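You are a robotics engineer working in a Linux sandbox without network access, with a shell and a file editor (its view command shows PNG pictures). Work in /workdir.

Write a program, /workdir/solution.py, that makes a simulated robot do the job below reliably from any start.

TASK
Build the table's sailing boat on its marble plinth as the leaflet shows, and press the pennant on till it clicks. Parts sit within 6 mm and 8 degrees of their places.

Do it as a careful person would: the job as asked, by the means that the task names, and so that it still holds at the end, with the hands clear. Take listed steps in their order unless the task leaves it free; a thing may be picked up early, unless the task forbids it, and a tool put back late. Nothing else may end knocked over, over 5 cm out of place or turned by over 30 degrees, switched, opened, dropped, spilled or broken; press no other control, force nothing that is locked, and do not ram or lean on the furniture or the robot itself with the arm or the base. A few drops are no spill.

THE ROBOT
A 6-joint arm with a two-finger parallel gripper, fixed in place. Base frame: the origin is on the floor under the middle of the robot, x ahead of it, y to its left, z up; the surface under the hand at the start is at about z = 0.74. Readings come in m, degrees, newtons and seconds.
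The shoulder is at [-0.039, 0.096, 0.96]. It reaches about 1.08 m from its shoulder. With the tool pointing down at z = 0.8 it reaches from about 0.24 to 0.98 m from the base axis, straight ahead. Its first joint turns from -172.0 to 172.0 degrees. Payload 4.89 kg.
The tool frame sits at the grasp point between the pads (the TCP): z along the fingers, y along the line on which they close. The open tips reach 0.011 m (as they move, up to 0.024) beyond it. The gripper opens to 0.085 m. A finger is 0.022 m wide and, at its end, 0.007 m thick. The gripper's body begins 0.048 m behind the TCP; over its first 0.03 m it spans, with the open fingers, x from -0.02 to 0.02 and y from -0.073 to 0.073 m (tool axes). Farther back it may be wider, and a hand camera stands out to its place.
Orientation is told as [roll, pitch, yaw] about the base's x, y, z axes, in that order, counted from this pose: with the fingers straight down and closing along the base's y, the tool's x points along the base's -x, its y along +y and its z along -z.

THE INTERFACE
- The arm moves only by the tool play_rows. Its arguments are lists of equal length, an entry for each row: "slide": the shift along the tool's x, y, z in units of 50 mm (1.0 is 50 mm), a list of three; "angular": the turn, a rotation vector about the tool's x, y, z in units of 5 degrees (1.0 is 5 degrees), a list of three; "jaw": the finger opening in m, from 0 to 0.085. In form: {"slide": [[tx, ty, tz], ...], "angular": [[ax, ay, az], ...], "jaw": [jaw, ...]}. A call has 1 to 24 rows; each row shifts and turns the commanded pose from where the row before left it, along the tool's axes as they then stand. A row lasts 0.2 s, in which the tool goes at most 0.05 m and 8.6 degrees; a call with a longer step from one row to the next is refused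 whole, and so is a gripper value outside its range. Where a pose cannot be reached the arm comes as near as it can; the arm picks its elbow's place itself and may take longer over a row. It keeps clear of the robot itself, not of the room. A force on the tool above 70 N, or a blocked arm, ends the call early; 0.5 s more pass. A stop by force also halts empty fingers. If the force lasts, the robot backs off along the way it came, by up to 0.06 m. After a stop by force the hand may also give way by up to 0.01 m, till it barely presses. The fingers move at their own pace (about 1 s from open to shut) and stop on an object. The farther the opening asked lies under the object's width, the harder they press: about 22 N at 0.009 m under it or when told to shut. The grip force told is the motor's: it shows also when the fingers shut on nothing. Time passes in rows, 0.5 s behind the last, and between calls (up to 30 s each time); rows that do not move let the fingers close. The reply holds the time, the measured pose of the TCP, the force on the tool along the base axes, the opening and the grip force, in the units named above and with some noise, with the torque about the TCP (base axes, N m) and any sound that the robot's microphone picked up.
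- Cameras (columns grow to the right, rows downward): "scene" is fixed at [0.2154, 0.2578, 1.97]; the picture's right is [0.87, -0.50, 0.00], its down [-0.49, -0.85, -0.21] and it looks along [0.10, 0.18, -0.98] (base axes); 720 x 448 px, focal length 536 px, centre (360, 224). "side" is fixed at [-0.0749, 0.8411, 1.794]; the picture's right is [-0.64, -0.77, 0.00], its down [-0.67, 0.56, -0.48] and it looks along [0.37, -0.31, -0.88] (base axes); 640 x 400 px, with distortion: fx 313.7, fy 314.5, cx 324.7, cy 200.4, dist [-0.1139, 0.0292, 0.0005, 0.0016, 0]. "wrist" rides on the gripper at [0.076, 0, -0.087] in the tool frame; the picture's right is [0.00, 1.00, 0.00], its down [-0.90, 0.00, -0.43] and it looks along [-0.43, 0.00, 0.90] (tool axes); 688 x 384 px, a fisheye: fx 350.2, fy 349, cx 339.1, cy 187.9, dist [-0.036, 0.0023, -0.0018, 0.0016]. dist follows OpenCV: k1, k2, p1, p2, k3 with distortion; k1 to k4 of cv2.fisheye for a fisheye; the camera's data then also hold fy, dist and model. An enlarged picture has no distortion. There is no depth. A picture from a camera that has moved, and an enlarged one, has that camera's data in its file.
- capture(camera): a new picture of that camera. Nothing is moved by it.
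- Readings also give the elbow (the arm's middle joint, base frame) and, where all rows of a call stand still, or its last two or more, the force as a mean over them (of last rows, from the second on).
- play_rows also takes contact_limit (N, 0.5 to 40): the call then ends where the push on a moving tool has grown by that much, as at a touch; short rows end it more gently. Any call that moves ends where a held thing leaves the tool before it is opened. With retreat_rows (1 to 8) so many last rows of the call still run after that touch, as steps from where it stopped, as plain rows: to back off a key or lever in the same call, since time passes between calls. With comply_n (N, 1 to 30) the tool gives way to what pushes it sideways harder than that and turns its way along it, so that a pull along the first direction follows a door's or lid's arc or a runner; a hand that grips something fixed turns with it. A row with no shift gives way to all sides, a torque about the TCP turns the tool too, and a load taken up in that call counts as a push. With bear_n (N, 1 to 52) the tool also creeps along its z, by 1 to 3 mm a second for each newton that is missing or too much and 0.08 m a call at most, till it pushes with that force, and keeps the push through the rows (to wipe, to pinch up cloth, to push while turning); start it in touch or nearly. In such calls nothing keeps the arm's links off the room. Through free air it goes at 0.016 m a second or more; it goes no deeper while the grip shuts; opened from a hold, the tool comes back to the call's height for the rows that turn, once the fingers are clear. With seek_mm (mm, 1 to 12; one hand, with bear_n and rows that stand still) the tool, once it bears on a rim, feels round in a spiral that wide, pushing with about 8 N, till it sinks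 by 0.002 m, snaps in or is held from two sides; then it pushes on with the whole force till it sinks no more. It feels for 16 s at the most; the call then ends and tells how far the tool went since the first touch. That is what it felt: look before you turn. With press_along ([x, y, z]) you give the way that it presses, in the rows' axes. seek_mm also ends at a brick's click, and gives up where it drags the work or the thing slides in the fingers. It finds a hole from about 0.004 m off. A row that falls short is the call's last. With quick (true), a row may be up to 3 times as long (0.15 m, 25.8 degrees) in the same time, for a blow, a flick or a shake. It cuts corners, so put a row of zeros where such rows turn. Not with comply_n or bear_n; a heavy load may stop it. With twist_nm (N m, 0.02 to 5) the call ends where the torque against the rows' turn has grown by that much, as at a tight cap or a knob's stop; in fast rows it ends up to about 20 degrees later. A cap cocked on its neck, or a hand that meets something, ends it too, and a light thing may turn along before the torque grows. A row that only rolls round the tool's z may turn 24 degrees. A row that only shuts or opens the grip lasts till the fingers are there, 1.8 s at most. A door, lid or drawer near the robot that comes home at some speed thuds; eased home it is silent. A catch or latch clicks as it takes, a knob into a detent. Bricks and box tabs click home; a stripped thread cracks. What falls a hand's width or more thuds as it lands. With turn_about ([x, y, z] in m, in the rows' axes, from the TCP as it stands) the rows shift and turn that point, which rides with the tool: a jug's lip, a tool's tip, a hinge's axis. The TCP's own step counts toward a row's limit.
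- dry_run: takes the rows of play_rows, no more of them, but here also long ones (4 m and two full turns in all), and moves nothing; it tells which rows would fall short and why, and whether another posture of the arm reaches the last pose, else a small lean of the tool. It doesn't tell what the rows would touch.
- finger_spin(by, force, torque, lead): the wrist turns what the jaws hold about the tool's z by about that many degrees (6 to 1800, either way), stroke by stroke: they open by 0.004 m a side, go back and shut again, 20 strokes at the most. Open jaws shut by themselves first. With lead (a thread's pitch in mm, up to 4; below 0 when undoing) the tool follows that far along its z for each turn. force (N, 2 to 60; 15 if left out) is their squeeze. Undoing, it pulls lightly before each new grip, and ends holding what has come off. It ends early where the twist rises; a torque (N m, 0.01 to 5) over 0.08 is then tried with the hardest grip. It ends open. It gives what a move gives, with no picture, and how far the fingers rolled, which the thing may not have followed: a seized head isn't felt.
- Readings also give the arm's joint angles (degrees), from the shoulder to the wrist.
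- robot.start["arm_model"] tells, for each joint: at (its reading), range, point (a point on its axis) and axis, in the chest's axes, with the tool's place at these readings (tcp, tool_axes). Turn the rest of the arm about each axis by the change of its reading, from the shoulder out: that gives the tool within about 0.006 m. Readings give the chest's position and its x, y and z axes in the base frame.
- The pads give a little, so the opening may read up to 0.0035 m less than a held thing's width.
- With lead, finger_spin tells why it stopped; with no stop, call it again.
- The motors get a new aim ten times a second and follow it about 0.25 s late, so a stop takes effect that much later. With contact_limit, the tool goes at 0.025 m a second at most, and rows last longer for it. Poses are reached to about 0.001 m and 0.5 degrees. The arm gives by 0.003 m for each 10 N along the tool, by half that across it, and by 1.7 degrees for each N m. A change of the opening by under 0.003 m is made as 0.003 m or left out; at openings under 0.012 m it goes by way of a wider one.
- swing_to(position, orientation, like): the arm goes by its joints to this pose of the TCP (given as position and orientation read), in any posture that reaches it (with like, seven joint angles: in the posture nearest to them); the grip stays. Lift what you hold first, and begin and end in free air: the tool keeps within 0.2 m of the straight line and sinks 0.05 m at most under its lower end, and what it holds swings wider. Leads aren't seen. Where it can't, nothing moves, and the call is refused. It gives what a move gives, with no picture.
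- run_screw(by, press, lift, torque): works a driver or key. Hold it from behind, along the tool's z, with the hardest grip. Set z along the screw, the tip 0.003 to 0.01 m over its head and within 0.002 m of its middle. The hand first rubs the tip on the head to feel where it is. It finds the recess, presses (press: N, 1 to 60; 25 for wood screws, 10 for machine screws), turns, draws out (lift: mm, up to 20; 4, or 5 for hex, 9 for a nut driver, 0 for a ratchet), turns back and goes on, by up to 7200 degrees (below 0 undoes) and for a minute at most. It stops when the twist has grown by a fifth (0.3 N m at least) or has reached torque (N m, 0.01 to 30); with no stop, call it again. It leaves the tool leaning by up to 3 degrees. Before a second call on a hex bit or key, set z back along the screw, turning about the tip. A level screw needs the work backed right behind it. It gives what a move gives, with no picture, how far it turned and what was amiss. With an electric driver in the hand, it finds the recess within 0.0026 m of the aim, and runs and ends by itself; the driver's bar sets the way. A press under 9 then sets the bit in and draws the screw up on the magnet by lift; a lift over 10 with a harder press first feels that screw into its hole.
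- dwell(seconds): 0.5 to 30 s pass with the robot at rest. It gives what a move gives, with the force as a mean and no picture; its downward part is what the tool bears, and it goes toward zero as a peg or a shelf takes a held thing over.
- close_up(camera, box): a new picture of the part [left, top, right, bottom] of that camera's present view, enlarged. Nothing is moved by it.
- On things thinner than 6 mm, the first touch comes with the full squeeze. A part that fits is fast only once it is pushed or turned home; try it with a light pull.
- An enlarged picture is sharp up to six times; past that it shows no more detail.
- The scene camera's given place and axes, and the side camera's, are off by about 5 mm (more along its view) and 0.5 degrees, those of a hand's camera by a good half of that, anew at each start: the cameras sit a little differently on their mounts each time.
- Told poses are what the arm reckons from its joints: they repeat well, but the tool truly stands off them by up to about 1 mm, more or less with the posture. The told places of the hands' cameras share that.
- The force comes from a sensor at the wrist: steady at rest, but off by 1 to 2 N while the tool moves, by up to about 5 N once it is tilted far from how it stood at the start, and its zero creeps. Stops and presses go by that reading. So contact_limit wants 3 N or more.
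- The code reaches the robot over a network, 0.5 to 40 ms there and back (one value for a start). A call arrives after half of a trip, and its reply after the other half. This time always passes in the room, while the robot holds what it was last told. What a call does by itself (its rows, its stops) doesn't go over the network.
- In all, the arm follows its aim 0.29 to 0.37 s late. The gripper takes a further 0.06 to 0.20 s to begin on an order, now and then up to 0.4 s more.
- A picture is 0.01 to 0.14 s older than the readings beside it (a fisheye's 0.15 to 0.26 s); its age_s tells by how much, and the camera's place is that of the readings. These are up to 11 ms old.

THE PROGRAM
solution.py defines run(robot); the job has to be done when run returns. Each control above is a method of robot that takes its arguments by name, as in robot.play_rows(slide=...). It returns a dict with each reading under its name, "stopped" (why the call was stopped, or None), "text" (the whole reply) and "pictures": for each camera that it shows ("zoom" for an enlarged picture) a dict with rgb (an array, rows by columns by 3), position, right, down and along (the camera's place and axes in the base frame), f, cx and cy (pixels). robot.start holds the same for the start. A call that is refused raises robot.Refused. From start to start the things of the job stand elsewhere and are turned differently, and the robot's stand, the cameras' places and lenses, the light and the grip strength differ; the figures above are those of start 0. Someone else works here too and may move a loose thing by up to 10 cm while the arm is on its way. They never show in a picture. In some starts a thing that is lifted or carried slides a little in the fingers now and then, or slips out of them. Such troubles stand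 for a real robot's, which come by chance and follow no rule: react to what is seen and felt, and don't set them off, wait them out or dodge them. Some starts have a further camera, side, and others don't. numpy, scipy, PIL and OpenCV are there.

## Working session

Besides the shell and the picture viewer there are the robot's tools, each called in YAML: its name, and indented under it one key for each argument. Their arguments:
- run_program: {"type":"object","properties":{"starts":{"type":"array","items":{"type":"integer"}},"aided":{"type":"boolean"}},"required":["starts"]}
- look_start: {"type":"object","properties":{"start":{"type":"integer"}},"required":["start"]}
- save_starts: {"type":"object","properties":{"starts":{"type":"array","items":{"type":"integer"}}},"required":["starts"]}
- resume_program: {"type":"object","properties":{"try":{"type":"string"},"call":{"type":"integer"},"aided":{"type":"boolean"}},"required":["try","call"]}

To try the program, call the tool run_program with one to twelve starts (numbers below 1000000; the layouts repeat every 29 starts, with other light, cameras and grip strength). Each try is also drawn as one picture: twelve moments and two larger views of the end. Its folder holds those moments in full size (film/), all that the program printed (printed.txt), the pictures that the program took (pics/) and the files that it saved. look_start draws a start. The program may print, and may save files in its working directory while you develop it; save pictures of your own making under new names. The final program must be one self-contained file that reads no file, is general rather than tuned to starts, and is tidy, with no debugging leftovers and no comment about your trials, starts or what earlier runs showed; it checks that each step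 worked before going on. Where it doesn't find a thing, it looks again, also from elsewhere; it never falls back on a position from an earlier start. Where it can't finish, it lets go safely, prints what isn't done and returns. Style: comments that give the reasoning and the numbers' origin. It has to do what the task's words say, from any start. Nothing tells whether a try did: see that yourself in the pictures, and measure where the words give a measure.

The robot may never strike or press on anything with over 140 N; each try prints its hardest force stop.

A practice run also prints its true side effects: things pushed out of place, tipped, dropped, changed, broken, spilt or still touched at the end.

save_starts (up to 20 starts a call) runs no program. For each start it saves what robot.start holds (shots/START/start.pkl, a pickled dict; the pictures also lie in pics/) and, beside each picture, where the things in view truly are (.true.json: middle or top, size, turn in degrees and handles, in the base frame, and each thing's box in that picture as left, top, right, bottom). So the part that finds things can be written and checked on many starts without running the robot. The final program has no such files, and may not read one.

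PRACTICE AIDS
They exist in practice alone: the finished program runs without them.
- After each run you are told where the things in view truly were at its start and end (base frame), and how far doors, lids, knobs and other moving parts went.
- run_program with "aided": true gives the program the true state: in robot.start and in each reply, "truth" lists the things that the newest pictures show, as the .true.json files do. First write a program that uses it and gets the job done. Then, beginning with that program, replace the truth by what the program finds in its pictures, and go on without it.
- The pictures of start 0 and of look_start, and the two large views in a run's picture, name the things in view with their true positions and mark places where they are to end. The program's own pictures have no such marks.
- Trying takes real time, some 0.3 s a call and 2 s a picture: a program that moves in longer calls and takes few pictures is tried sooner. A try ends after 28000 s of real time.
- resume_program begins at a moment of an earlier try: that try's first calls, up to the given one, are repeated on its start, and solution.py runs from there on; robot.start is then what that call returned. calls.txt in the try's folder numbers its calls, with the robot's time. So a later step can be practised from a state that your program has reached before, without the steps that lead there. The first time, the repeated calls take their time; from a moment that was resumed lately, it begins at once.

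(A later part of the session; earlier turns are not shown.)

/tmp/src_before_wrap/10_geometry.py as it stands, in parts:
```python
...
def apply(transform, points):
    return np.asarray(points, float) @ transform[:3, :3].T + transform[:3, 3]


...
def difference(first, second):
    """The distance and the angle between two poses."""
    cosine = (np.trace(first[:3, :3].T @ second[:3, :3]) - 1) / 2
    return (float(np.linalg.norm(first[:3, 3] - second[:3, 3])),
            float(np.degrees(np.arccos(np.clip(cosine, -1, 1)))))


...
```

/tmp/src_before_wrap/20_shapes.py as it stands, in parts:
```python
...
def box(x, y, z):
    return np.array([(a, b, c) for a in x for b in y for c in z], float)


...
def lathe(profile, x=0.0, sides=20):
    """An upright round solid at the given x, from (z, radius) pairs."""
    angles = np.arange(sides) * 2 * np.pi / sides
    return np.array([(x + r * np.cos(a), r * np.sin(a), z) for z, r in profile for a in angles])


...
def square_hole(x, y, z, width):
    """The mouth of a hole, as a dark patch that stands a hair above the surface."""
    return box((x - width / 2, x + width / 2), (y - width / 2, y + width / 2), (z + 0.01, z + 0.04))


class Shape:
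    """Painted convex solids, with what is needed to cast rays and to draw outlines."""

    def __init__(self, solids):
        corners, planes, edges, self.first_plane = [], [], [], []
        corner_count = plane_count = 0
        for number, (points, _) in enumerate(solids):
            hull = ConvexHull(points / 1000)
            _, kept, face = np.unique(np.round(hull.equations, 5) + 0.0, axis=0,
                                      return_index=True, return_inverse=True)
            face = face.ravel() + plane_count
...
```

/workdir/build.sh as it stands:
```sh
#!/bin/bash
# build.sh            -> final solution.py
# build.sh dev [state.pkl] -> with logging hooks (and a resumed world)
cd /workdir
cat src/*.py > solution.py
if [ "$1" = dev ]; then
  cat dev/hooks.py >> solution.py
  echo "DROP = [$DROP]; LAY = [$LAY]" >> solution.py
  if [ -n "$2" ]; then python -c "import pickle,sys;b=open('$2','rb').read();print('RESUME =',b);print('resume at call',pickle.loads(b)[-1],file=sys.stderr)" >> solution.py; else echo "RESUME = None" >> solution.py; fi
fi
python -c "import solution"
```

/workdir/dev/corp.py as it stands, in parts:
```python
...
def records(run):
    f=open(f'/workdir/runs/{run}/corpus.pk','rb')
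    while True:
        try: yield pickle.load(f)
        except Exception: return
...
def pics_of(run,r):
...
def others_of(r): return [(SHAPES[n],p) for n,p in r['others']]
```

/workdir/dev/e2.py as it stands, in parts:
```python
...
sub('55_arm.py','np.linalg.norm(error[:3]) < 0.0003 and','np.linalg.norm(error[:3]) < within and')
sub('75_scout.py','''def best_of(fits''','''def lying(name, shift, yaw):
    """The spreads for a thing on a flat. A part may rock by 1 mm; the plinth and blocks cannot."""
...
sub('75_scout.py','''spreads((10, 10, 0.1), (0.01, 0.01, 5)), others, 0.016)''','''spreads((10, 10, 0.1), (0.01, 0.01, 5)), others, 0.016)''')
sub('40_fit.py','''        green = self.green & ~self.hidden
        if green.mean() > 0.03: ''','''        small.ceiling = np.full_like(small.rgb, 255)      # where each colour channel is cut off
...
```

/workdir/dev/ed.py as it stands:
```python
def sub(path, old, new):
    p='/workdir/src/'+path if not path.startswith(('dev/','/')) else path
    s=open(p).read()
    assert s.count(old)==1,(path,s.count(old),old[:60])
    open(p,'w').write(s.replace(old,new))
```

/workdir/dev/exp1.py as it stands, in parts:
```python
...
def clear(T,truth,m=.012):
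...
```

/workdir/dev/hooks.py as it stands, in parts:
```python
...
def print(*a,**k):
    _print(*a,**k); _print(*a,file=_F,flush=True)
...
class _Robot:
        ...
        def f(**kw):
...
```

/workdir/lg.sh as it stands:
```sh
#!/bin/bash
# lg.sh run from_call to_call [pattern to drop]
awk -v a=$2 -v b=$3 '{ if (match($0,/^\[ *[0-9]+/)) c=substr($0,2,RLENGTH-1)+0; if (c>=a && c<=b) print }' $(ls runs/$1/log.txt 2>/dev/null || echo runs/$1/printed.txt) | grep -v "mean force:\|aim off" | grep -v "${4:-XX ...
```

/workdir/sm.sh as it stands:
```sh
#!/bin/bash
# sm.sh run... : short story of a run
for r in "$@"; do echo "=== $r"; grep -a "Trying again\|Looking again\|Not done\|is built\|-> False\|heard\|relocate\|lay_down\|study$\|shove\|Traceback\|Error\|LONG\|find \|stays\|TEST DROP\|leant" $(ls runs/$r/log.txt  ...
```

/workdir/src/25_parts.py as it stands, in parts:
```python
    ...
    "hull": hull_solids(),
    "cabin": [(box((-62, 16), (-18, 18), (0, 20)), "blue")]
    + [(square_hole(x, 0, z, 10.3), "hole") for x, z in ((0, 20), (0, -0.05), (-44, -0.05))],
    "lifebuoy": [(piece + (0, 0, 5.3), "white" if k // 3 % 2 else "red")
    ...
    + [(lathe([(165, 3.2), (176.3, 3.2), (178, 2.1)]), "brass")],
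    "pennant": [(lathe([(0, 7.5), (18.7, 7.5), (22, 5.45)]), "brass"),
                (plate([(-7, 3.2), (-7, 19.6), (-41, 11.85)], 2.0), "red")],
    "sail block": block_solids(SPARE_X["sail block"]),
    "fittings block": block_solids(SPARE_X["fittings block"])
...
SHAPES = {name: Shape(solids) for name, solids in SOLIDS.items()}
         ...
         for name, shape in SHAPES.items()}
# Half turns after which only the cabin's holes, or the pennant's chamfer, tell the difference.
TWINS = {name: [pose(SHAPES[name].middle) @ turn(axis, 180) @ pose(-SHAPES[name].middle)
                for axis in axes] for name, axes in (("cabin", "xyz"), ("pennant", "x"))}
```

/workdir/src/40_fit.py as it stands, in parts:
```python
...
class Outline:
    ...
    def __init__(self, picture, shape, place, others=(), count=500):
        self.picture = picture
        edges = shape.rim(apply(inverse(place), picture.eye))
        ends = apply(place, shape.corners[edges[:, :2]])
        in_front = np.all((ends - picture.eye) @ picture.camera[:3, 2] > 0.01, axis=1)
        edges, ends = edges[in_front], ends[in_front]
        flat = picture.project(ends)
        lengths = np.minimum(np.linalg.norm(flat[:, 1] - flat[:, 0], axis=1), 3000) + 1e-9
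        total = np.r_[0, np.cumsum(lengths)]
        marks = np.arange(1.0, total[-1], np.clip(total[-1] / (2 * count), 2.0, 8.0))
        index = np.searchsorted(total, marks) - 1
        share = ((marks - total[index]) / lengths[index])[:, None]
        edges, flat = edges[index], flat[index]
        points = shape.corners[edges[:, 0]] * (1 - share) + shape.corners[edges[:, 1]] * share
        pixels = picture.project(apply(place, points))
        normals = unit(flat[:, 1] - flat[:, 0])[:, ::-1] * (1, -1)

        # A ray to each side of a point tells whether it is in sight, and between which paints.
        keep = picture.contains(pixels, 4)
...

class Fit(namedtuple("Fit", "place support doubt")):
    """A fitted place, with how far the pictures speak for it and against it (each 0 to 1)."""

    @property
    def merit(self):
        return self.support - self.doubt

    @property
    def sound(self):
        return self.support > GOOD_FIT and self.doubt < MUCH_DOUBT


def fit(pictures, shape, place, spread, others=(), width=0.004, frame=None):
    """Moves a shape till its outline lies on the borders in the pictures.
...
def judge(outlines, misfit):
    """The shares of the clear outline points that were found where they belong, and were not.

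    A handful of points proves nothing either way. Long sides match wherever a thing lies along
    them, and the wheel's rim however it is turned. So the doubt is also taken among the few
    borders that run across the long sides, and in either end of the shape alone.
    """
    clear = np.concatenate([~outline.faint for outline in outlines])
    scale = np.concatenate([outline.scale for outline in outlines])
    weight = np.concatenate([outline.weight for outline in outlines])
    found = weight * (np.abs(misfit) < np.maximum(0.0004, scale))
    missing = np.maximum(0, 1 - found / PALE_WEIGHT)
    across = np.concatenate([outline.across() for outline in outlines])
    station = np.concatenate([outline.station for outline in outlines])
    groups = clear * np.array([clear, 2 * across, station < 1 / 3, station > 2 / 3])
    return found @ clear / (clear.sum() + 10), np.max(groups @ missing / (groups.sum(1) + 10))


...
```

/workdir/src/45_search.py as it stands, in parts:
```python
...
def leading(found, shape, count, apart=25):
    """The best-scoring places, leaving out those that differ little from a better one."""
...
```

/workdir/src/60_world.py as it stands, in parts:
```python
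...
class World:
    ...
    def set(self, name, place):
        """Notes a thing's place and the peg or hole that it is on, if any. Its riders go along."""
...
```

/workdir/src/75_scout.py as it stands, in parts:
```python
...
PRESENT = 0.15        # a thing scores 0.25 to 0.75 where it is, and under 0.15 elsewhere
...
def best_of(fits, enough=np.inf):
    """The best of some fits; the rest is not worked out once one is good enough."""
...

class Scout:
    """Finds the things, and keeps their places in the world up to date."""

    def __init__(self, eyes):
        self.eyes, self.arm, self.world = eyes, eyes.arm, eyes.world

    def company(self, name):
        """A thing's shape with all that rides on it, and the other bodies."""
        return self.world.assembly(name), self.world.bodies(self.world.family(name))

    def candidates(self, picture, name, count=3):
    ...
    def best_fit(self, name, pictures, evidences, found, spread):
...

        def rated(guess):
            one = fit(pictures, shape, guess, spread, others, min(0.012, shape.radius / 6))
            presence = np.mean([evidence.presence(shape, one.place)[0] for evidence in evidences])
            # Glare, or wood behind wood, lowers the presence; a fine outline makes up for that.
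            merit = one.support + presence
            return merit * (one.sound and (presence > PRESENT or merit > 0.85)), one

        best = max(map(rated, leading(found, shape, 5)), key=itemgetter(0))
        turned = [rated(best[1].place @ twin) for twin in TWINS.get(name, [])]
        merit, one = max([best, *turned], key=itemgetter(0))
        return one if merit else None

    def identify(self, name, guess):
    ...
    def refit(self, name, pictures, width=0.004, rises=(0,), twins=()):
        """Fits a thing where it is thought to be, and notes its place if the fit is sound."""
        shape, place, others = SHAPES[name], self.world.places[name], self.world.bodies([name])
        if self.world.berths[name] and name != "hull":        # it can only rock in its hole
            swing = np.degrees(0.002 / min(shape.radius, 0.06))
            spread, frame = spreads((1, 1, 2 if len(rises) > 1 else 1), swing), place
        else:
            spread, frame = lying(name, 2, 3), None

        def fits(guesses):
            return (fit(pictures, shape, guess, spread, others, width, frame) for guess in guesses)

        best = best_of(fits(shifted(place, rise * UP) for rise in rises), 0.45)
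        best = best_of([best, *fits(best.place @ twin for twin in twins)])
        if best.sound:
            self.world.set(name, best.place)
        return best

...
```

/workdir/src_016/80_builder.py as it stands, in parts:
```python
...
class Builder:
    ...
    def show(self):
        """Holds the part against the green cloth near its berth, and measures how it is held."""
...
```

View /workdir/v/a.png

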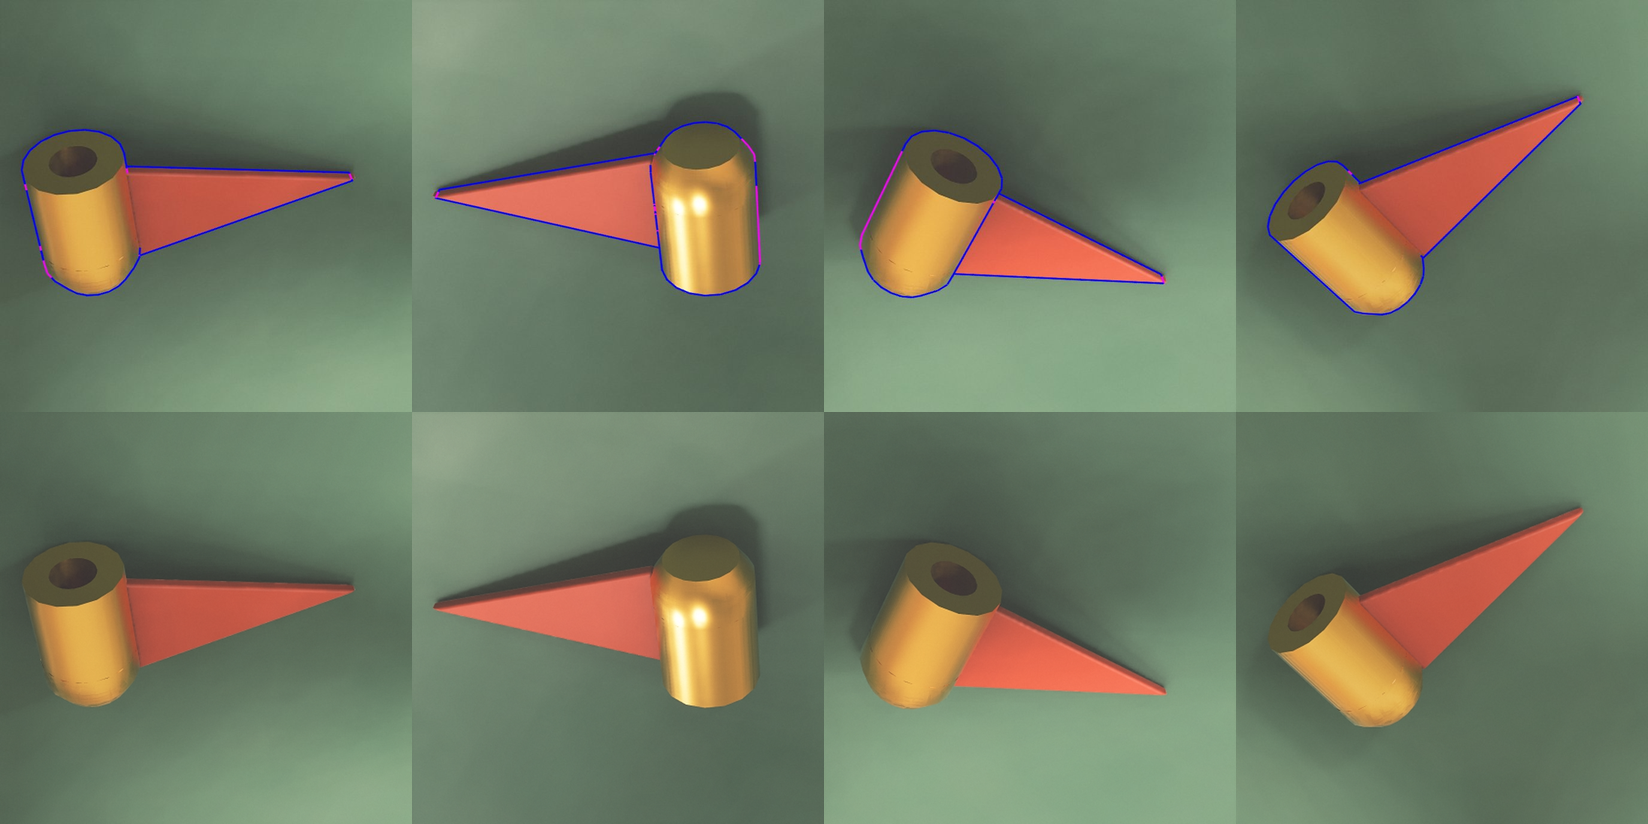

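```bash
cd /workdir/dev && cat > /tmp/e3.py <<'E'
from ed import sub
sub('20_shapes.py','''

class Shape:''','''

def round_hole(x, z, radius):
    return lathe([(z + 0.01, radius), (z + 0.04, radius)], x)


class Shape:''')
sub('25_parts.py','''    "cabin": [(box((-62, 16), (-18, 18), (0, 20)), "blue")]
    + [(square_hole(x, 0, z, 10.3), "hole") for x, z in ((0, 20), (0, -0.05), (-44, -0.05))],''',
'''    "cabin": [(box((-62, 16), (-18, 18), (0, 20)), "blue"), (round_hole(-44, -0.05, 4.4), "hole")]
    + [(square_hole(0, 0, z, 10.3), "hole") for z in (20, -0.05)],''')
sub('25_parts.py','''(22, 5.45)]), "brass"),
''','''(22, 5.45)]), "brass"),
                (round_hole(0, -0.05, 3.5), "hole"),
''')
sub('25_parts.py','''# Half turns after which only the cabin's holes, or the pennant's chamfer, tell the difference.''',
'''# Half turns after which only the holes, or the pennant's chamfer, tell the difference.''')
sub('40_fit.py','''        marks = np.arange(1.0, total[-1], np.clip(total[-1] / (2 * count), 2.0, 8.0))
''','''        self.spacing = np.clip(total[-1] / (2 * count), 2.0, 8.0)
        marks = np.arange(1.0, total[-1], self.spacing)
''')
sub('40_fit.py','''class Fit(namedtuple("Fit", "place support doubt")):
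    """A fitted place, with how far the pictures speak for it and against it (each 0 to 1)."""
''','''class Fit(namedtuple("Fit", "place support doubt proof")):
    """A fitted place, with how far the pictures speak for it and against it (each 0 to 1).

    `proof` is the length of outline that was found, less the length that is missing.
    """
''')
sub('40_fit.py','''    return found @ clear / (clear.sum() + 10), np.max(groups @ missing / (groups.sum(1) + 10))
''','''    length = np.concatenate([outline.spacing * outline.scale for outline in outlines])
    return (found @ clear / (clear.sum() + 10), np.max(groups @ missing / (groups.sum(1) + 10)),
            (1 - 2 * missing) @ (clear * length))
''')
E
PYTHONPATH=.:$PYTHONPATH python /tmp/e3.py
cat > t14.py <<'E'
# twins on recorded pictures: proof of each twin less that of the recorded (sound) fit
from corp import *
def test(run,name,limit=6,flip=False):
    seen=set(); k=0
    for r in records(run):
        if r['name']!=name or not r['truth'] or not ({'identify','measure','pick'}&set(r['stack'])) or 'fit_in_hand' in r['stack']: continue
        key=tuple(p['call'] for p in r['pics'])
        if key in seen or np.linalg.norm(apply(r['new'],SHAPES[name].middle)-r['truth']['centre'])>.002: continue
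        seen.add(key); ps=pics_of(run,r); f=lambda pl: fit(ps,SHAPES[name],pl,r['spread'],others_of(r),r['width'],None if r['frame'] is None else r['frame'])
        b=f(r['new']); tw=[f(b.place@t) for t in TWINS[name]]
        print(run,r['n'],[s for s in r['stack'] if s in('identify','measure','pick','check')],len(ps),f'up {b.place[2,2]:.1f} q {b.support:.2f} d {b.doubt:.2f} proof {b.proof*1000:.0f}',' | '.join(f'{(t.proof-b.proof)*1000:5.0f} q {t.support:.2f} d {t.doubt:.2f}' for t in tw),flush=True)
        k+=1
        if k>=limit: break
if __name__=='__main__':
    for run in sys.argv[3:]: test(run,sys.argv[1],int(sys.argv[2]))
E
(PYTHONPATH=.:$PYTHONPATH python t14.py cabin 8 037_start64 036_start64 030_start30 030_start44 030_start45 030_start59 030_start61 034_start65 > /tmp/o1.txt &
PYTHONPATH=.:$PYTHONPATH python t14.py pennant 8 038_start58 034_start67 034_start66 034_start65 034_start63 030_start30 030_start44 > /tmp/o2.txt; wait); cat /tmp/o1.txt /tmp/o2.txt
```

```text
037_start64 22 ['identify', 'pick'] 2 up -1.0 q 0.66 d 0.51 proof 227    37 q 0.72 d 0.45 |   188 q 0.83 d 0.26 |   235 q 0.82 d 0.23
037_start64 30 ['pick'] 1 up 1.0 q 0.89 d 0.12 proof 235    26 q 0.88 d 0.11 |   -94 q 0.71 d 0.40 |   -70 q 0.79 d 0.31
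037_start64 39 ['identify'] 1 up 1.0 q 0.98 d 0.01 proof 266    25 q 0.96 d 0.01 |   -96 q 0.77 d 0.29 |   -74 q 0.85 d 0.29
037_start64 47 ['pick'] 1 up 1.0 q 0.97 d 0.02 proof 261    24 q 0.95 d 0.01 |   -92 q 0.78 d 0.29 |   -69 q 0.86 d 0.29
037_start64 56 ['identify'] 1 up 1.0 q 0.97 d 0.01 proof 264    27 q 0.96 d 0.01 |   -97 q 0.77 d 0.30 |   -72 q 0.85 d 0.28
037_start64 64 ['pick'] 1 up 1.0 q 0.97 d 0.02 proof 262    24 q 0.95 d 0.01 |   -92 q 0.78 d 0.29 |   -70 q 0.86 d 0.29
037_start64 73 ['identify'] 1 up 1.0 q 0.98 d 0.01 proof 265    26 q 0.96 d 0.01 |   -97 q 0.77 d 0.30 |   -73 q 0.85 d 0.28
037_start64 81 ['pick'] 1 up 1.0 q 0.97 d 0.00 proof 265    23 q 0.95 d 0.01 |   -97 q 0.77 d 0.30 |   -74 q 0.85 d 0.29
036_start64 87 ['identify', 'pick'] 2 up -0.9 q 0.71 d 0.38 proof 284    48 q 0.77 d 0.21 |  -127 q 0.64 d 0.45 |  -163 q 0.59 d 0.49
036_start64 95 ['pick'] 1 up 0.9 q 0.95 d 0.04 proof 255   -25 q 0.87 d 0.23 |   -83 q 0.78 d 0.31 |   -67 q 0.85 d 0.30
036_start64 98 ['measure'] 1 up 1.0 q 0.87 d 0.02 proof 271   -24 q 0.80 d 0.20 |   -95 q 0.73 d 0.27 |   -72 q 0.80 d 0.27
036_start64 129 ['measure', 'check'] 1 up 1.0 q 0.85 d 0.07 proof 260   -23 q 0.79 d 0.20 |   -92 q 0.72 d 0.29 |   -71 q 0.78 d 0.27
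036_start64 139 ['measure', 'check'] 1 up 1.0 q 0.86 d 0.05 proof 263   -24 q 0.79 d 0.25 |   -92 q 0.72 d 0.32 |   -71 q 0.78 d 0.32
036_start64 207 ['measure', 'check'] 1 up 1.0 q 0.89 d 0.13 proof 215   -25 q 0.80 d 0.30 |   -61 q 0.72 d 0.37 |   -53 q 0.75 d 0.37
030_start30 41 ['identify'] 1 up 1.0 q 0.88 d 0.04 proof 257   -24 q 0.81 d 0.24 |  -101 q 0.70 d 0.31 |   -79 q 0.76 d 0.32
030_start30 69 ['pick'] 1 up 1.0 q 0.94 d 0.03 proof 261   -25 q 0.87 d 0.22 |   -95 q 0.77 d 0.31 |   -72 q 0.85 d 0.30
030_start30 72 ['measure'] 1 up 1.0 q 0.82 d 0.22 proof 222   -23 q 0.76 d 0.29 |   -81 q 0.69 d 0.41 |   -57 q 0.76 d 0.35
030_start30 105 ['measure', 'check'] 1 up 1.0 q 0.86 d 0.09 proof 246   -25 q 0.78 d 0.26 |   -79 q 0.72 d 0.34 |   -57 q 0.78 d 0.34
030_start30 175 ['measure', 'check'] 1 up 1.0 q 0.89 d 0.10 proof 219   -25 q 0.81 d 0.28 |   -57 q 0.74 d 0.35 |   -51 q 0.76 d 0.35
030_start44 41 ['identify'] 1 up 1.0 q 0.92 d 0.04 proof 267   -26 q 0.83 d 0.23 |   -92 q 0.76 d 0.32 |   -68 q 0.82 d 0.32
030_start44 69 ['pick'] 1 up 1.0 q 0.93 d 0.08 proof 244   -27 q 0.84 d 0.23 |   -74 q 0.77 d 0.31 |   -58 q 0.83 d 0.30
030_start44 72 ['measure'] 1 up 1.0 q 0.91 d 0.07 proof 257   -24 q 0.83 d 0.22 |   -76 q 0.77 d 0.29 |   -54 q 0.83 d 0.29
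030_start44 104 ['measure', 'check'] 1 up 1.0 q 0.90 d 0.07 proof 255   -25 q 0.82 d 0.21 |   -77 q 0.76 d 0.29 |   -55 q 0.82 d 0.29
030_start44 118 ['measure', 'check'] 1 up 1.0 q 0.86 d 0.05 proof 230   -25 q 0.78 d 0.24 |   -61 q 0.71 d 0.31 |   -54 q 0.74 d 0.31
030_start45 41 ['identify'] 1 up 1.0 q 0.94 d 0.05 proof 254   -27 q 0.85 d 0.23 |   -88 q 0.76 d 0.32 |   -67 q 0.82 d 0.31
030_start45 69 ['pick'] 1 up 1.0 q 0.94 d 0.06 proof 249   -27 q 0.85 d 0.23 |   -82 q 0.77 d 0.32 |   -62 q 0.83 d 0.31
030_start45 72 ['measure'] 1 up 1.0 q 0.87 d 0.14 proof 248   -24 q 0.79 d 0.32 |   -92 q 0.69 d 0.38 |   -71 q 0.74 d 0.39
030_start45 117 ['measure', 'check'] 1 up 1.0 q 0.89 d 0.05 proof 261   -25 q 0.81 d 0.21 |   -81 q 0.74 d 0.29 |   -60 q 0.80 d 0.29
030_start45 131 ['measure', 'check'] 1 up 1.0 q 0.87 d 0.03 proof 166   -25 q 0.76 d 0.27 |   -68 q 0.66 d 0.36 |   -56 q 0.71 d 0.36
030_start59 41 ['identify'] 1 up 1.0 q 0.92 d 0.09 proof 262   -25 q 0.85 d 0.21 |  -100 q 0.74 d 0.35 |   -74 q 0.82 d 0.29
030_start59 69 ['pick'] 1 up 1.0 q 0.95 d 0.01 proof 264   -26 q 0.87 d 0.22 |   -98 q 0.77 d 0.31 |   -75 q 0.85 d 0.30
030_start59 72 ['measure'] 1 up 1.0 q 0.83 d 0.21 proof 223   -23 q 0.77 d 0.28 |   -82 q 0.69 d 0.41 |   -59 q 0.76 d 0.35
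030_start59 110 ['measure', 'check'] 1 up 1.0 q 0.93 d 0.08 proof 255   -27 q 0.85 d 0.21 |   -73 q 0.79 d 0.28 |   -52 q 0.85 d 0.28
030_start59 124 ['measure', 'check'] 1 up 1.0 q 0.96 d 0.03 proof 160   -24 q 0.83 d 0.27 |   -54 q 0.75 d 0.35 |   -52 q 0.77 d 0.35
030_start61 41 ['identify'] 1 up 1.0 q 0.93 d 0.06 proof 259   -25 q 0.85 d 0.20 |   -79 q 0.78 d 0.28 |   -56 q 0.85 d 0.28
030_start61 72 ['pick'] 1 up 1.0 q 0.93 d 0.06 proof 258   -24 q 0.85 d 0.20 |   -75 q 0.79 d 0.27 |   -54 q 0.86 d 0.27
030_start61 75 ['measure'] 1 up 1.0 q 0.87 d 0.08 proof 254   -26 q 0.79 d 0.27 |   -87 q 0.72 d 0.34 |   -65 q 0.77 d 0.34
030_start61 105 ['measure', 'check'] 1 up 1.0 q 0.84 d 0.17 proof 234   -25 q 0.77 d 0.35 |   -87 q 0.70 d 0.41 |   -66 q 0.75 d 0.41
030_start61 119 ['measure', 'check'] 1 up 1.0 q 0.80 d 0.27 proof 125   -24 q 0.70 d 0.47 |   -64 q 0.59 d 0.53 |   -56 q 0.62 d 0.53
034_start65 41 ['identify'] 1 up 1.0 q 0.92 d 0.06 proof 263   -26 q 0.84 d 0.22 |   -82 q 0.77 d 0.29 |   -62 q 0.84 d 0.29
034_start65 77 ['pick'] 1 up 1.0 q 0.95 d 0.01 proof 265   -25 q 0.87 d 0.22 |   -99 q 0.75 d 0.31 |   -77 q 0.83 d 0.30
034_start65 80 ['identify'] 1 up 1.0 q 0.96 d 0.01 proof 263   -26 q 0.88 d 0.23 |  -100 q 0.76 d 0.31 |   -75 q 0.84 d 0.30
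034_start65 85 ['pick'] 1 up 1.0 q 0.95 d 0.04 proof 255   -27 q 0.86 d 0.23 |   -86 q 0.77 d 0.32 |   -68 q 0.83 d 0.31
034_start65 88 ['measure'] 1 up 1.0 q 0.84 d 0.07 proof 256   -25 q 0.77 d 0.21 |   -75 q 0.70 d 0.29 |   -53 q 0.76 d 0.29
034_start65 138 ['measure', 'check'] 1 up 1.0 q 0.83 d 0.07 proof 249   -25 q 0.76 d 0.25 |   -80 q 0.70 d 0.32 |   -58 q 0.76 d 0.32
034_start65 160 ['measure', 'check'] 1 up 1.0 q 0.85 d 0.06 proof 228   -25 q 0.77 d 0.25 |   -61 q 0.72 d 0.32 |   -53 q 0.74 d 0.32
038_start58 1 ['pick'] 1 up 1.0 q 0.95 d 0.36 proof 73   -20 q 0.76 d 0.81
038_start58 20 ['identify'] 1 up 0.0 q 0.80 d 0.07 proof 138   -73 q 0.63 d 0.47
034_start67 140 ['pick'] 1 up 1.0 q 0.95 d 0.28 proof 71   -20 q 0.76 d 0.81
034_start67 143 ['identify'] 1 up 1.0 q 0.83 d 0.15 proof 112   -34 q 0.68 d 0.45
034_start67 148 ['pick'] 1 up 1.0 q 0.80 d 0.20 proof 105   -30 q 0.66 d 0.47
034_start67 151 ['measure'] 1 up 1.0 q 0.94 d 0.06 proof 109   -96 q 0.53 d 0.46
034_start67 168 ['measure', 'check'] 1 up 1.0 q 0.91 d 0.05 proof 115   -77 q 0.59 d 0.62
034_start66 154 ['pick'] 1 up 1.0 q 0.95 d 0.07 proof 55   -22 q 0.67 d 0.85
034_start66 157 ['identify'] 1 up 1.0 q 0.71 d 0.21 proof 85   -35 q 0.54 d 0.37
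034_start66 162 ['identify'] 2 up 1.0 q 0.77 d 0.25 proof 185  -150 q 0.48 d 0.61
034_start66 167 ['measure'] 1 up 1.0 q 0.80 d 0.25 proof 100   -91 q 0.48 d 0.77
034_start66 168 ['pick'] 1 up 1.0 q 0.78 d 0.25 proof 97   -31 q 0.64 d 0.51
034_start66 171 ['measure'] 1 up 1.0 q 0.95 d 0.05 proof 109   -95 q 0.52 d 0.47
034_start66 184 ['measure', 'check'] 1 up 1.0 q 0.89 d 0.09 proof 109   -76 q 0.57 d 0.65
034_start65 143 ['pick'] 1 up 1.0 q 0.95 d 0.35 proof 73   -20 q 0.76 d 0.79
034_start65 146 ['identify'] 1 up 1.0 q 0.78 d 0.21 proof 101   -29 q 0.64 d 0.46
034_start65 151 ['pick'] 1 up 1.0 q 0.71 d 0.25 proof 83   -31 q 0.56 d 0.47
034_start65 154 ['measure'] 1 up 1.0 q 0.79 d 0.21 proof 96   -68 q 0.55 d 0.70
034_start65 167 ['measure', 'check'] 1 up 1.0 q 0.89 d 0.11 proof 109   -74 q 0.57 d 0.65
034_start63 173 ['pick'] 1 up 1.0 q 0.95 d 0.36 proof 70   -19 q 0.76 d 0.82
034_start63 178 ['identify'] 1 up 1.0 q 0.81 d 0.20 proof 103   -42 q 0.63 d 0.52
034_start63 183 ['pick'] 1 up 1.0 q 0.69 d 0.28 proof 74   -26 q 0.56 d 0.48
034_start63 186 ['measure'] 1 up 1.0 q 0.79 d 0.20 proof 95   -65 q 0.56 d 0.68
034_start63 199 ['measure', 'check'] 1 up 1.0 q 0.89 d 0.11 proof 109   -75 q 0.57 d 0.65
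030_start30 166 ['pick'] 1 up 1.0 q 0.96 d 0.01 proof 54   -21 q 0.68 d 0.85
030_start30 169 ['measure'] 1 up 1.0 q 0.80 d 0.13 proof 105   -71 q 0.56 d 0.65
030_start30 182 ['measure', 'check'] 1 up 1.0 q 0.91 d 0.06 proof 113   -76 q 0.58 d 0.63
030_start44 109 ['pick'] 1 up 1.0 q 0.96 d 0.00 proof 56   -22 q 0.68 d 0.84
030_start44 112 ['measure'] 1 up 1.0 q 0.78 d 0.18 proof 95   -65 q 0.55 d 0.68
030_start44 129 ['measure', 'check'] 1 up 1.0 q 0.89 d 0.12 proof 108   -77 q 0.57 d 0.68
```

```bash
cd /workdir/dev && grep -a "fit#1 \|fit#140 " ../runs/038_start58/log.txt ../runs/034_start67/log.txt | cut -c1-120; cat > /tmp/e4.py <<'E'
from ed import sub
sub('75_scout.py','''

class Scout:''','''

def right_way_round(best, twins):
    """Of a fit and those of its twins, the one that explains clearly the most borders.

    The least difference is a peg's hole, with 22 to 28 mm of border; half of that has to show.
    """
    return max([best, *twins], key=lambda one: one.proof + 0.012 * (one is best))


class Scout:''')
sub('75_scout.py','''        def rated(guess):
            one = fit(pictures, shape, guess, spread, others, min(0.012, shape.radius / 6))
            presence = np.mean([evidence.presence(shape, one.place)[0] for evidence in evidences])
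            # Glare, or wood behind wood, lowers the presence; a fine outline makes up for that.
            merit = one.support + presence
            return merit * (one.sound and (presence > PRESENT or merit > 0.85)), one

        best = max(map(rated, leading(found, shape, 5)), key=itemgetter(0))
        turned = [rated(best[1].place @ twin) for twin in TWINS.get(name, [])]
        merit, one = max([best, *turned], key=itemgetter(0))
        return one if merit else None
''','''        def fitted(guess):
            return fit(pictures, shape, guess, spread, others, min(0.012, shape.radius / 6))

        def merit(one):
            presence = np.mean([evidence.presence(shape, one.place)[0] for evidence in evidences])
            # Glare, or wood behind wood, lowers the presence; a fine outline makes up for that.
            total = one.support + presence
            return total - 2 * (not one.sound or (presence < PRESENT and total < 0.85))

        best = max(map(fitted, leading(found, shape, 5)), key=merit)
        best = right_way_round(best, [fitted(best.place @ twin) for twin in TWINS.get(name, [])])
        return best if merit(best) > 0 else None
''')
sub('75_scout.py','''        best = best_of([best, *fits(best.place @ twin for twin in twins)])
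''','''        best = right_way_round(best, fits(best.place @ twin for twin in twins))
''')
E
PYTHONPATH=.:$PYTHONPATH python /tmp/e4.py; cd ..;  ./build.sh dev runs/034_start64/state_hull.pkl; awk 'length>100{print FILENAME": "FNR}' src/*.py
```

```text
../runs/038_start58/log.txt:[391   668]  fit#1 pennant q=0.95 d=0.33 moved [-0.35  0.59 -0.02] [-0.59  0.24 -0.09] err [
../runs/034_start67/log.txt:[  3     4]  fit#1 leaflet q=0.93 d=0.04 moved [ 1.43 -3.4   0.  ] [-0.    0.   -2.78]
../runs/034_start67/log.txt:[501   771]   fit#140 pennant q=0.95 d=0.31 moved [-0.11  0.29 -0.1 ] [-0.28  0.35 -0.2 ] erresume at call 110
```

resume_program:
  try: "034_start64"
  call: 202
  aided: true

```text
start 64: the program ran to its end; ended at 1282 s after 620 calls; force stops 0; side effects: none; picture: runs/039_start64/film.png
truly, at the start (base frame, m): boat hull middle [0.805, -0.164, 0.771], turned 91.0 degrees; blue cabin middle [0.489, -0.467, 0.75], turned -62.0 degrees; red lifebuoy middle [0.73, 0.064, 0.745], turned 98.0 degrees; steering wheel middle [0.714, -0.207, 0.748], turned -179.0 degrees; boat rudder middle [0.743, -0.477, 0.746], turned 20.0 degrees; blue mizzen sail middle [0.556, -0.033, 0.816], turned -76.0 degrees; orange jib sail middle [0.64, -0.625, 0.83], turned -92.0 degrees; white main sail middle [0.619, 0.004, 0.846], turned -76.0 degrees; red pennant middle [0.569, -0.656, 0.781], turned -92.0 degrees; marble plinth middle [0.605, -0.3, 0.763], turned -90.0 degrees; sail block middle [0.583, 0.004, 0.755], turned -76.0 degrees
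truly, at the end (base frame, m): boat hull middle [0.605, -0.31, 0.801], turned -90.0 degrees; blue cabin middle [0.605, -0.302, 0.826], turned -90.0 degrees; red lifebuoy middle [0.605, -0.378, 0.822], turned -180.0 degrees; steering wheel middle [0.605, -0.239, 0.825], turned -90.0 degrees; boat rudder middle [0.605, -0.145, 0.81], turned -90.0 degrees; blue mizzen sail middle [0.604, -0.178, 0.861], turned -90.0 degrees; orange jib sail middle [0.605, -0.39, 0.876], turned -90.0 degrees; white main sail middle [0.606, -0.275, 0.892], turned -90.0 degrees; red pennant middle [0.607, -0.301, 0.991], turned -91.0 degrees
Trying again, as the wheel was not as it had been seen.
Trying again, as the wheel has slipped out of the fingers.
Trying again, as the wheel has slipped out of the fingers.
Trying again, as the jib needs another hold.
The boat is built, and its pennant has clicked.
```

```bash
cd /workdir && ./sm.sh 039_start64; grep -a "route ->" runs/039_start64/log.txt | head -5; grep -n "dwell\|close_up\|capture" runs/037_start64/calls.txt | sed -n 1,3p; awk '$2>595 && $2<606' runs/037_start64/calls.txt
```

```text
=== 039_start64
[116   336]   measure -> False
[116   336]   find cabin
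[119   343]    identify -> False
[122   348]    identify -> False
[125   352]    identify -> False
[267   570]   relocate wheel
[274   580]    measure -> False
Trying again, as the wheel was not as it had been seen.
      2 Trying again, as the wheel has slipped out of the fingers.
[397   808]   measure -> False
[397   808]   relocate wheel
Trying again, as the jib needs another hold.
[569  1056]  take_aim -> False
[569  1056]  study
[697  1237]  . 2  [ 607.5 -317.5 1026.4] F [-0.3, 0.4, 15.7] w 0.0 heard: snap
The boat is built, and its pennant has clicked.
[131   363]   route -> None w 0.078 tcp [-23.     0.51  -3.11] z [-0.    0.5   0.87] 2.0s
[166   413]   route -> hull w 0.078 tcp [-23.    -2.78  19.54] z [-0.    0.64 -0.77] 0.0s
[202   462]   route -> hull w 0.036 tcp [ 0.35  0.09 26.29] z [ 0.17  0.04 -0.98] 5.0s
[235   514]   route -> hull w 0.036 tcp [-0.    0.   25.91] z [ 0.  0. -1.] 0.8s
[264   553]   route -> None w 0.032299999999999995 tcp [-23.99   0.    23.5 ] z [ 1. -0.  0.] 11.6s
2:2 3.7 s dwell
3:3 3.7 s capture
5:5 14.3 s dwell
411 596.4 s play_rows
412 598.1 s play_rows
413 600.1 s play_rows
414 601.0 s play_rows
415 602.0 s dwell
416 602.0 s close_up
417 602.9 s capture
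418 605.1 s play_rows
```

```bash
cd /workdir && ./lg.sh 039_start64 126 264 presence | grep -av "feel" | cut -c1-150
```

```text
[128   357]    identify cabin
[131   363]     fit#29 cabin q=0.66 d=0.28 moved [-0.25  0.52 -0.36] [-0.04 -0.02  0.75] err [ 0.09 -0.33  0.41]
[131   363]     fit#30 cabin q=0.73 d=0.28 moved [-0.25 -0.53  0.36] [-0.03  0.01 -0.75] err [ 0.09 -0.33  0.41]
[131   363]     fit#31 cabin q=0.81 d=0.03 moved [ 0.25 -0.08  0.38] [-0.1  -0.02 -0.74] err [ 0.1  -0.33  0.41]
[131   363]     fit#32 cabin q=0.77 d=0.03 moved [ 0.24  0.05 -0.37] [-0.12  0.01  0.75] err [ 0.1  -0.33  0.41]
[131   363]     fit#33 cabin q=0.29 d=0.92 moved [ 2.79 -0.25  1.7 ] [-1.47  0.6   0.24] err [2.31 2.79 8.09]
[131   363]     fit#34 cabin q=0.77 d=0.03 moved [ 0.   -0.01 -0.01] [-0.03 -0.02  0.01] err [ 0.11 -0.33  0.43]
[131   363]     fit#35 cabin q=0.66 d=0.28 moved [-0.   -0.01 -0.03] [-0.09  0.02  0.01] err [ 0.1  -0.33  0.43]
[131   363]     fit#36 cabin q=0.73 d=0.28 moved [ 0.   -0.02  0.03] [-0.1  -0.02 -0.01] err [ 0.1  -0.33  0.43]
[131   363]    identify -> True
[131   363]  pick cabin
[131   363]   route
[131   363]   route -> None w 0.078 tcp [-23.     0.51  -3.11] z [-0.    0.5   0.87] 2.0s
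[134   369]   fit#37 cabin q=0.94 d=0.01 moved [ 0.17 -0.49  0.53] [-0.08  0.08  0.07] err [ 0.6  -0.52 -0.14]
[134   369]   grasp 0.078
[136   372]    . 8 5 [ 682.3 -264.7  773.9] F [-0.6, 1.0, 0.7] w 0.0853 
[137   374]    . 7 5 [ 676.1 -265.   763.5] F [-0.6, 0.4, 0.6] w 0.0853 
[148   386]  take_aim 0.35
[152   395]   fit#38 cabin q=0.87 d=0.13 moved [0.22 0.68 0.4 ] [-0.48  0.35  0.07] err [ 0.27 -0.65  0.65]
[152   395]  take_aim -> True
[152   395]  lower
[153   397]   enter 0.0 -0.0013195942280755163
[159   403]    . 5 4 [ 406.4 -284.3  758.6] F [-0.9, 2.3, 1.4] w 0.078 TOUCH 5
[159   403]   enter -> True
[159   403]  lower -> True
[159   403]  release
[161   406]   measure cabin
[165   413]    fit#39 cabin q=0.87 d=0.12 moved [-0.41 -0.17  0.26] [ 0.11  0.36 -0.01] err [ 0.38 -0.49  0.19]
[165   413]    fit#40 cabin q=0.91 d=0.13 moved [-0.    0.01  0.  ] [ 0.  0. -0.] err [ 0.38 -0.49  0.2 ]
[165   413]    fit#41 cabin q=0.86 d=0.27 moved [ 0. -0.  0.] [ 0.01 -0.    0.  ] err [ 0.38 -0.49  0.19]
[165   413]    fit#42 cabin q=0.80 d=0.27 moved [-0.  0. -0.] [ 0.01  0.   -0.  ] err [ 0.38 -0.49  0.19]
[165   413]   measure -> True
[165   413]  refresh
[166   413]  pick cabin
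[166   413]   route
[166   413]   route -> hull w 0.078 tcp [-23.    -2.78  19.54] z [-0.    0.64 -0.77] 0.0s
[169   419]   fit#43 cabin q=0.93 d=0.09 moved [-0.17  0.02  0.88] [ 0.11 -0.11 -0.22] err [0.19 0.35 0.11]
[169   419]   grasp 0.078
[172   423]    . 8 5 [ 406.3 -251.4  768.3] F [0.3, 0.6, -0.7] w 0.0853 
[173   425]    . 7 5 [ 406.5 -260.3  760.2] F [0.5, 1.0, -0.7] w 0.0853 
[184   437]  take_aim 0.35
[188   444]   fit#44 cabin q=0.58 d=0.30 moved [ 0.25 -0.86 -0.13] [-0.05  0.15  0.03] err [-0.35 -0.14 -0.7 ]
[188   444]   fit#45 cabin q=0.58 d=0.30 moved [ 0.25 -0.86 -0.13] [-0.05  0.15  0.03] err [-0.35 -0.14 -0.7 ]
[188   444]   fit#46 hull q=0.74 d=0.33 moved [-0.42  0.1  -0.68] [-0.    0.02  0.08] err [ 0.46  0.   -0.45]
[188   444]  take_aim -> True
[188   444]  lower
[189   446]   enter 0.012 -0.0017192191052079258
[195   453]    . 17 4 [ 603.6 -302.2  843.9] F [-0.4, 0.4, -1.2] w 0.078 TOUCH 10
[196   456]    . 11 7 [ 603.7 -302.2  835.5] F [0.2, 0.4, 2.7] w 0.078 
[196   456]   enter -> True
[196   456]  lower -> True
[196   456]  release
[198   459]   measure cabin
[201   462]    fit#47 cabin q=0.90 d=0.02 moved [-0.42  0.38  0.61] [0.2  0.11 0.11] err [-0.17  0.41  0.2 ]
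[201   462]    fit#48 cabin q=0.82 d=0.22 moved [0. 0. 0.] [ 0.01 -0.   -0.  ] err [-0.17  0.41  0.2 ]
[201   462]    fit#49 cabin q=0.75 d=0.30 moved [-0.01 -0.01 -0.02] [-0.01  0.03 -0.02] err [-0.18  0.41  0.21]
[201   462]    fit#50 cabin q=0.81 d=0.29 moved [0.   0.01 0.02] [-0.01 -0.03  0.02] err [-0.18  0.41  0.21]
[201   462]   measure -> True
[201   462] DONE cabin [-0.42  0.38  0.61] [0.2  0.11 0.11] cpu 14 pics 14
[201   462] build lifebuoy
[201   462]  refresh
[202   462]  pick lifebuoy
[202   462]   route
[202   462]   route -> hull w 0.036 tcp [ 0.35  0.09 26.29] z [ 0.17  0.04 -0.98] 5.0s
[205   473]   fit#51 lifebuoy q=0.96 d=0.01 moved [ 0.11 -0.24  0.45] [ 0.74 -0.04 -0.04] err [-0.39  0.23  1.41]
[205   473]   grasp 0.036
[207   476]    . 8 5 [730.8  64.2 778.9] F [-0.1, 0.2, -0.1] w 0.0483 
[208   478]    . 6 5 [728.8  63.8 767.3] F [-0.2, 0.0, 0.5] w 0.0483 
[219   490]  take_aim 0.35
[222   495]   fit#52 lifebuoy q=0.92 d=0.05 moved [0.19 0.48 0.41] [ 0.35  0.14 -0.47] err [ 0.23 -0.25  1.52]
[222   495]   fit#53 hull q=0.70 d=0.17 moved [-0.24  0.15 -0.06] [0.   0.01 0.23] err [ 0.61  0.25 -0.51]
[222   495]  take_aim -> True
[222   495]  lower
[223   497]   enter 0.016 -0.0005936918633398298
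[229   506]    . 20 4 [ 605.5 -380.2  843.3] F [0.7, -0.6, -0.2] w 0.0335 TOUCH 20
[229   506]   enter -> True
[229   506]  lower -> True
[229   506]  release
[231   510]   measure lifebuoy
[234   514]    fit#54 lifebuoy q=0.87 d=0.04 moved [-1.14 -1.24  1.52] [ 0.42  0.2  -8.58] err [ 0.11 -0.62  0.33]
[234   514]   measure -> True
[234   514]  refresh
[235   514]  pick lifebuoy
[235   514]   route
[235   514]   route -> hull w 0.036 tcp [-0.    0.   25.91] z [ 0.  0. -1.] 0.8s
[238   519]   fit#55 lifebuoy q=0.88 d=0.03 moved [0.12 0.42 0.34] [-0.46  0.13  0.03] err [ 0.55 -0.82  0.67]
[238   519]   grasp 0.036
[240   522]    . 8 5 [ 604.5 -378.9  855.6] F [-0.6, 0.0, 0.1] w 0.0483 
[241   524]    . 6 5 [ 604.5 -378.7  843.1] F [0.0, 0.1, 0.0] w 0.0483 
[248   532]  take_aim 0.35
[251   535]   fit#56 lifebuoy q=0.91 d=0.03 moved [ 0.07  0.45 -0.18] [ 0.27 -0.4  -0.06] err [ 0.59 -0.36  1.02]
[251   535]   fit#57 hull q=0.92 d=0.01 moved [-0.13 -0.04  0.47] [ 0.    0.   -0.06] err [ 0.57  0.38 -0.04]
[251   535]  take_aim -> True
[251   535]  lower
[252   537]   enter 0.016 -0.0024494045709542505
[258   546]    . 22 4 [ 605.  -379.1  843.4] F [-0.2, -0.4, 0.7] w 0.0359 TOUCH 22
[258   546]   enter -> True
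[258   546]  lower -> True
[258   546]  release
[260   550]   measure lifebuoy
[263   553]    fit#58 lifebuoy q=0.86 d=0.03 moved [-0.45 -0.98  1.31] [0.53 0.21 0.  ] err [-0.75 -1.18  0.59]
[263   553]   measure -> True
[263   553] DONE lifebuoy [-0.45 -0.98  1.31] [0.53 0.21 0.  ] cpu 23 pics 22
[263   553] build wheel
[263   553]  refresh
[264   553]  pick wheel
[264   553]   route
[264   553]   route -> None w 0.032299999999999995 tcp [-23.99   0.    23.5 ] z [ 1. -0.  0.] 11.6s
```

```bash
cd /workdir && ./build.sh dev
```

```text
(no output)
```

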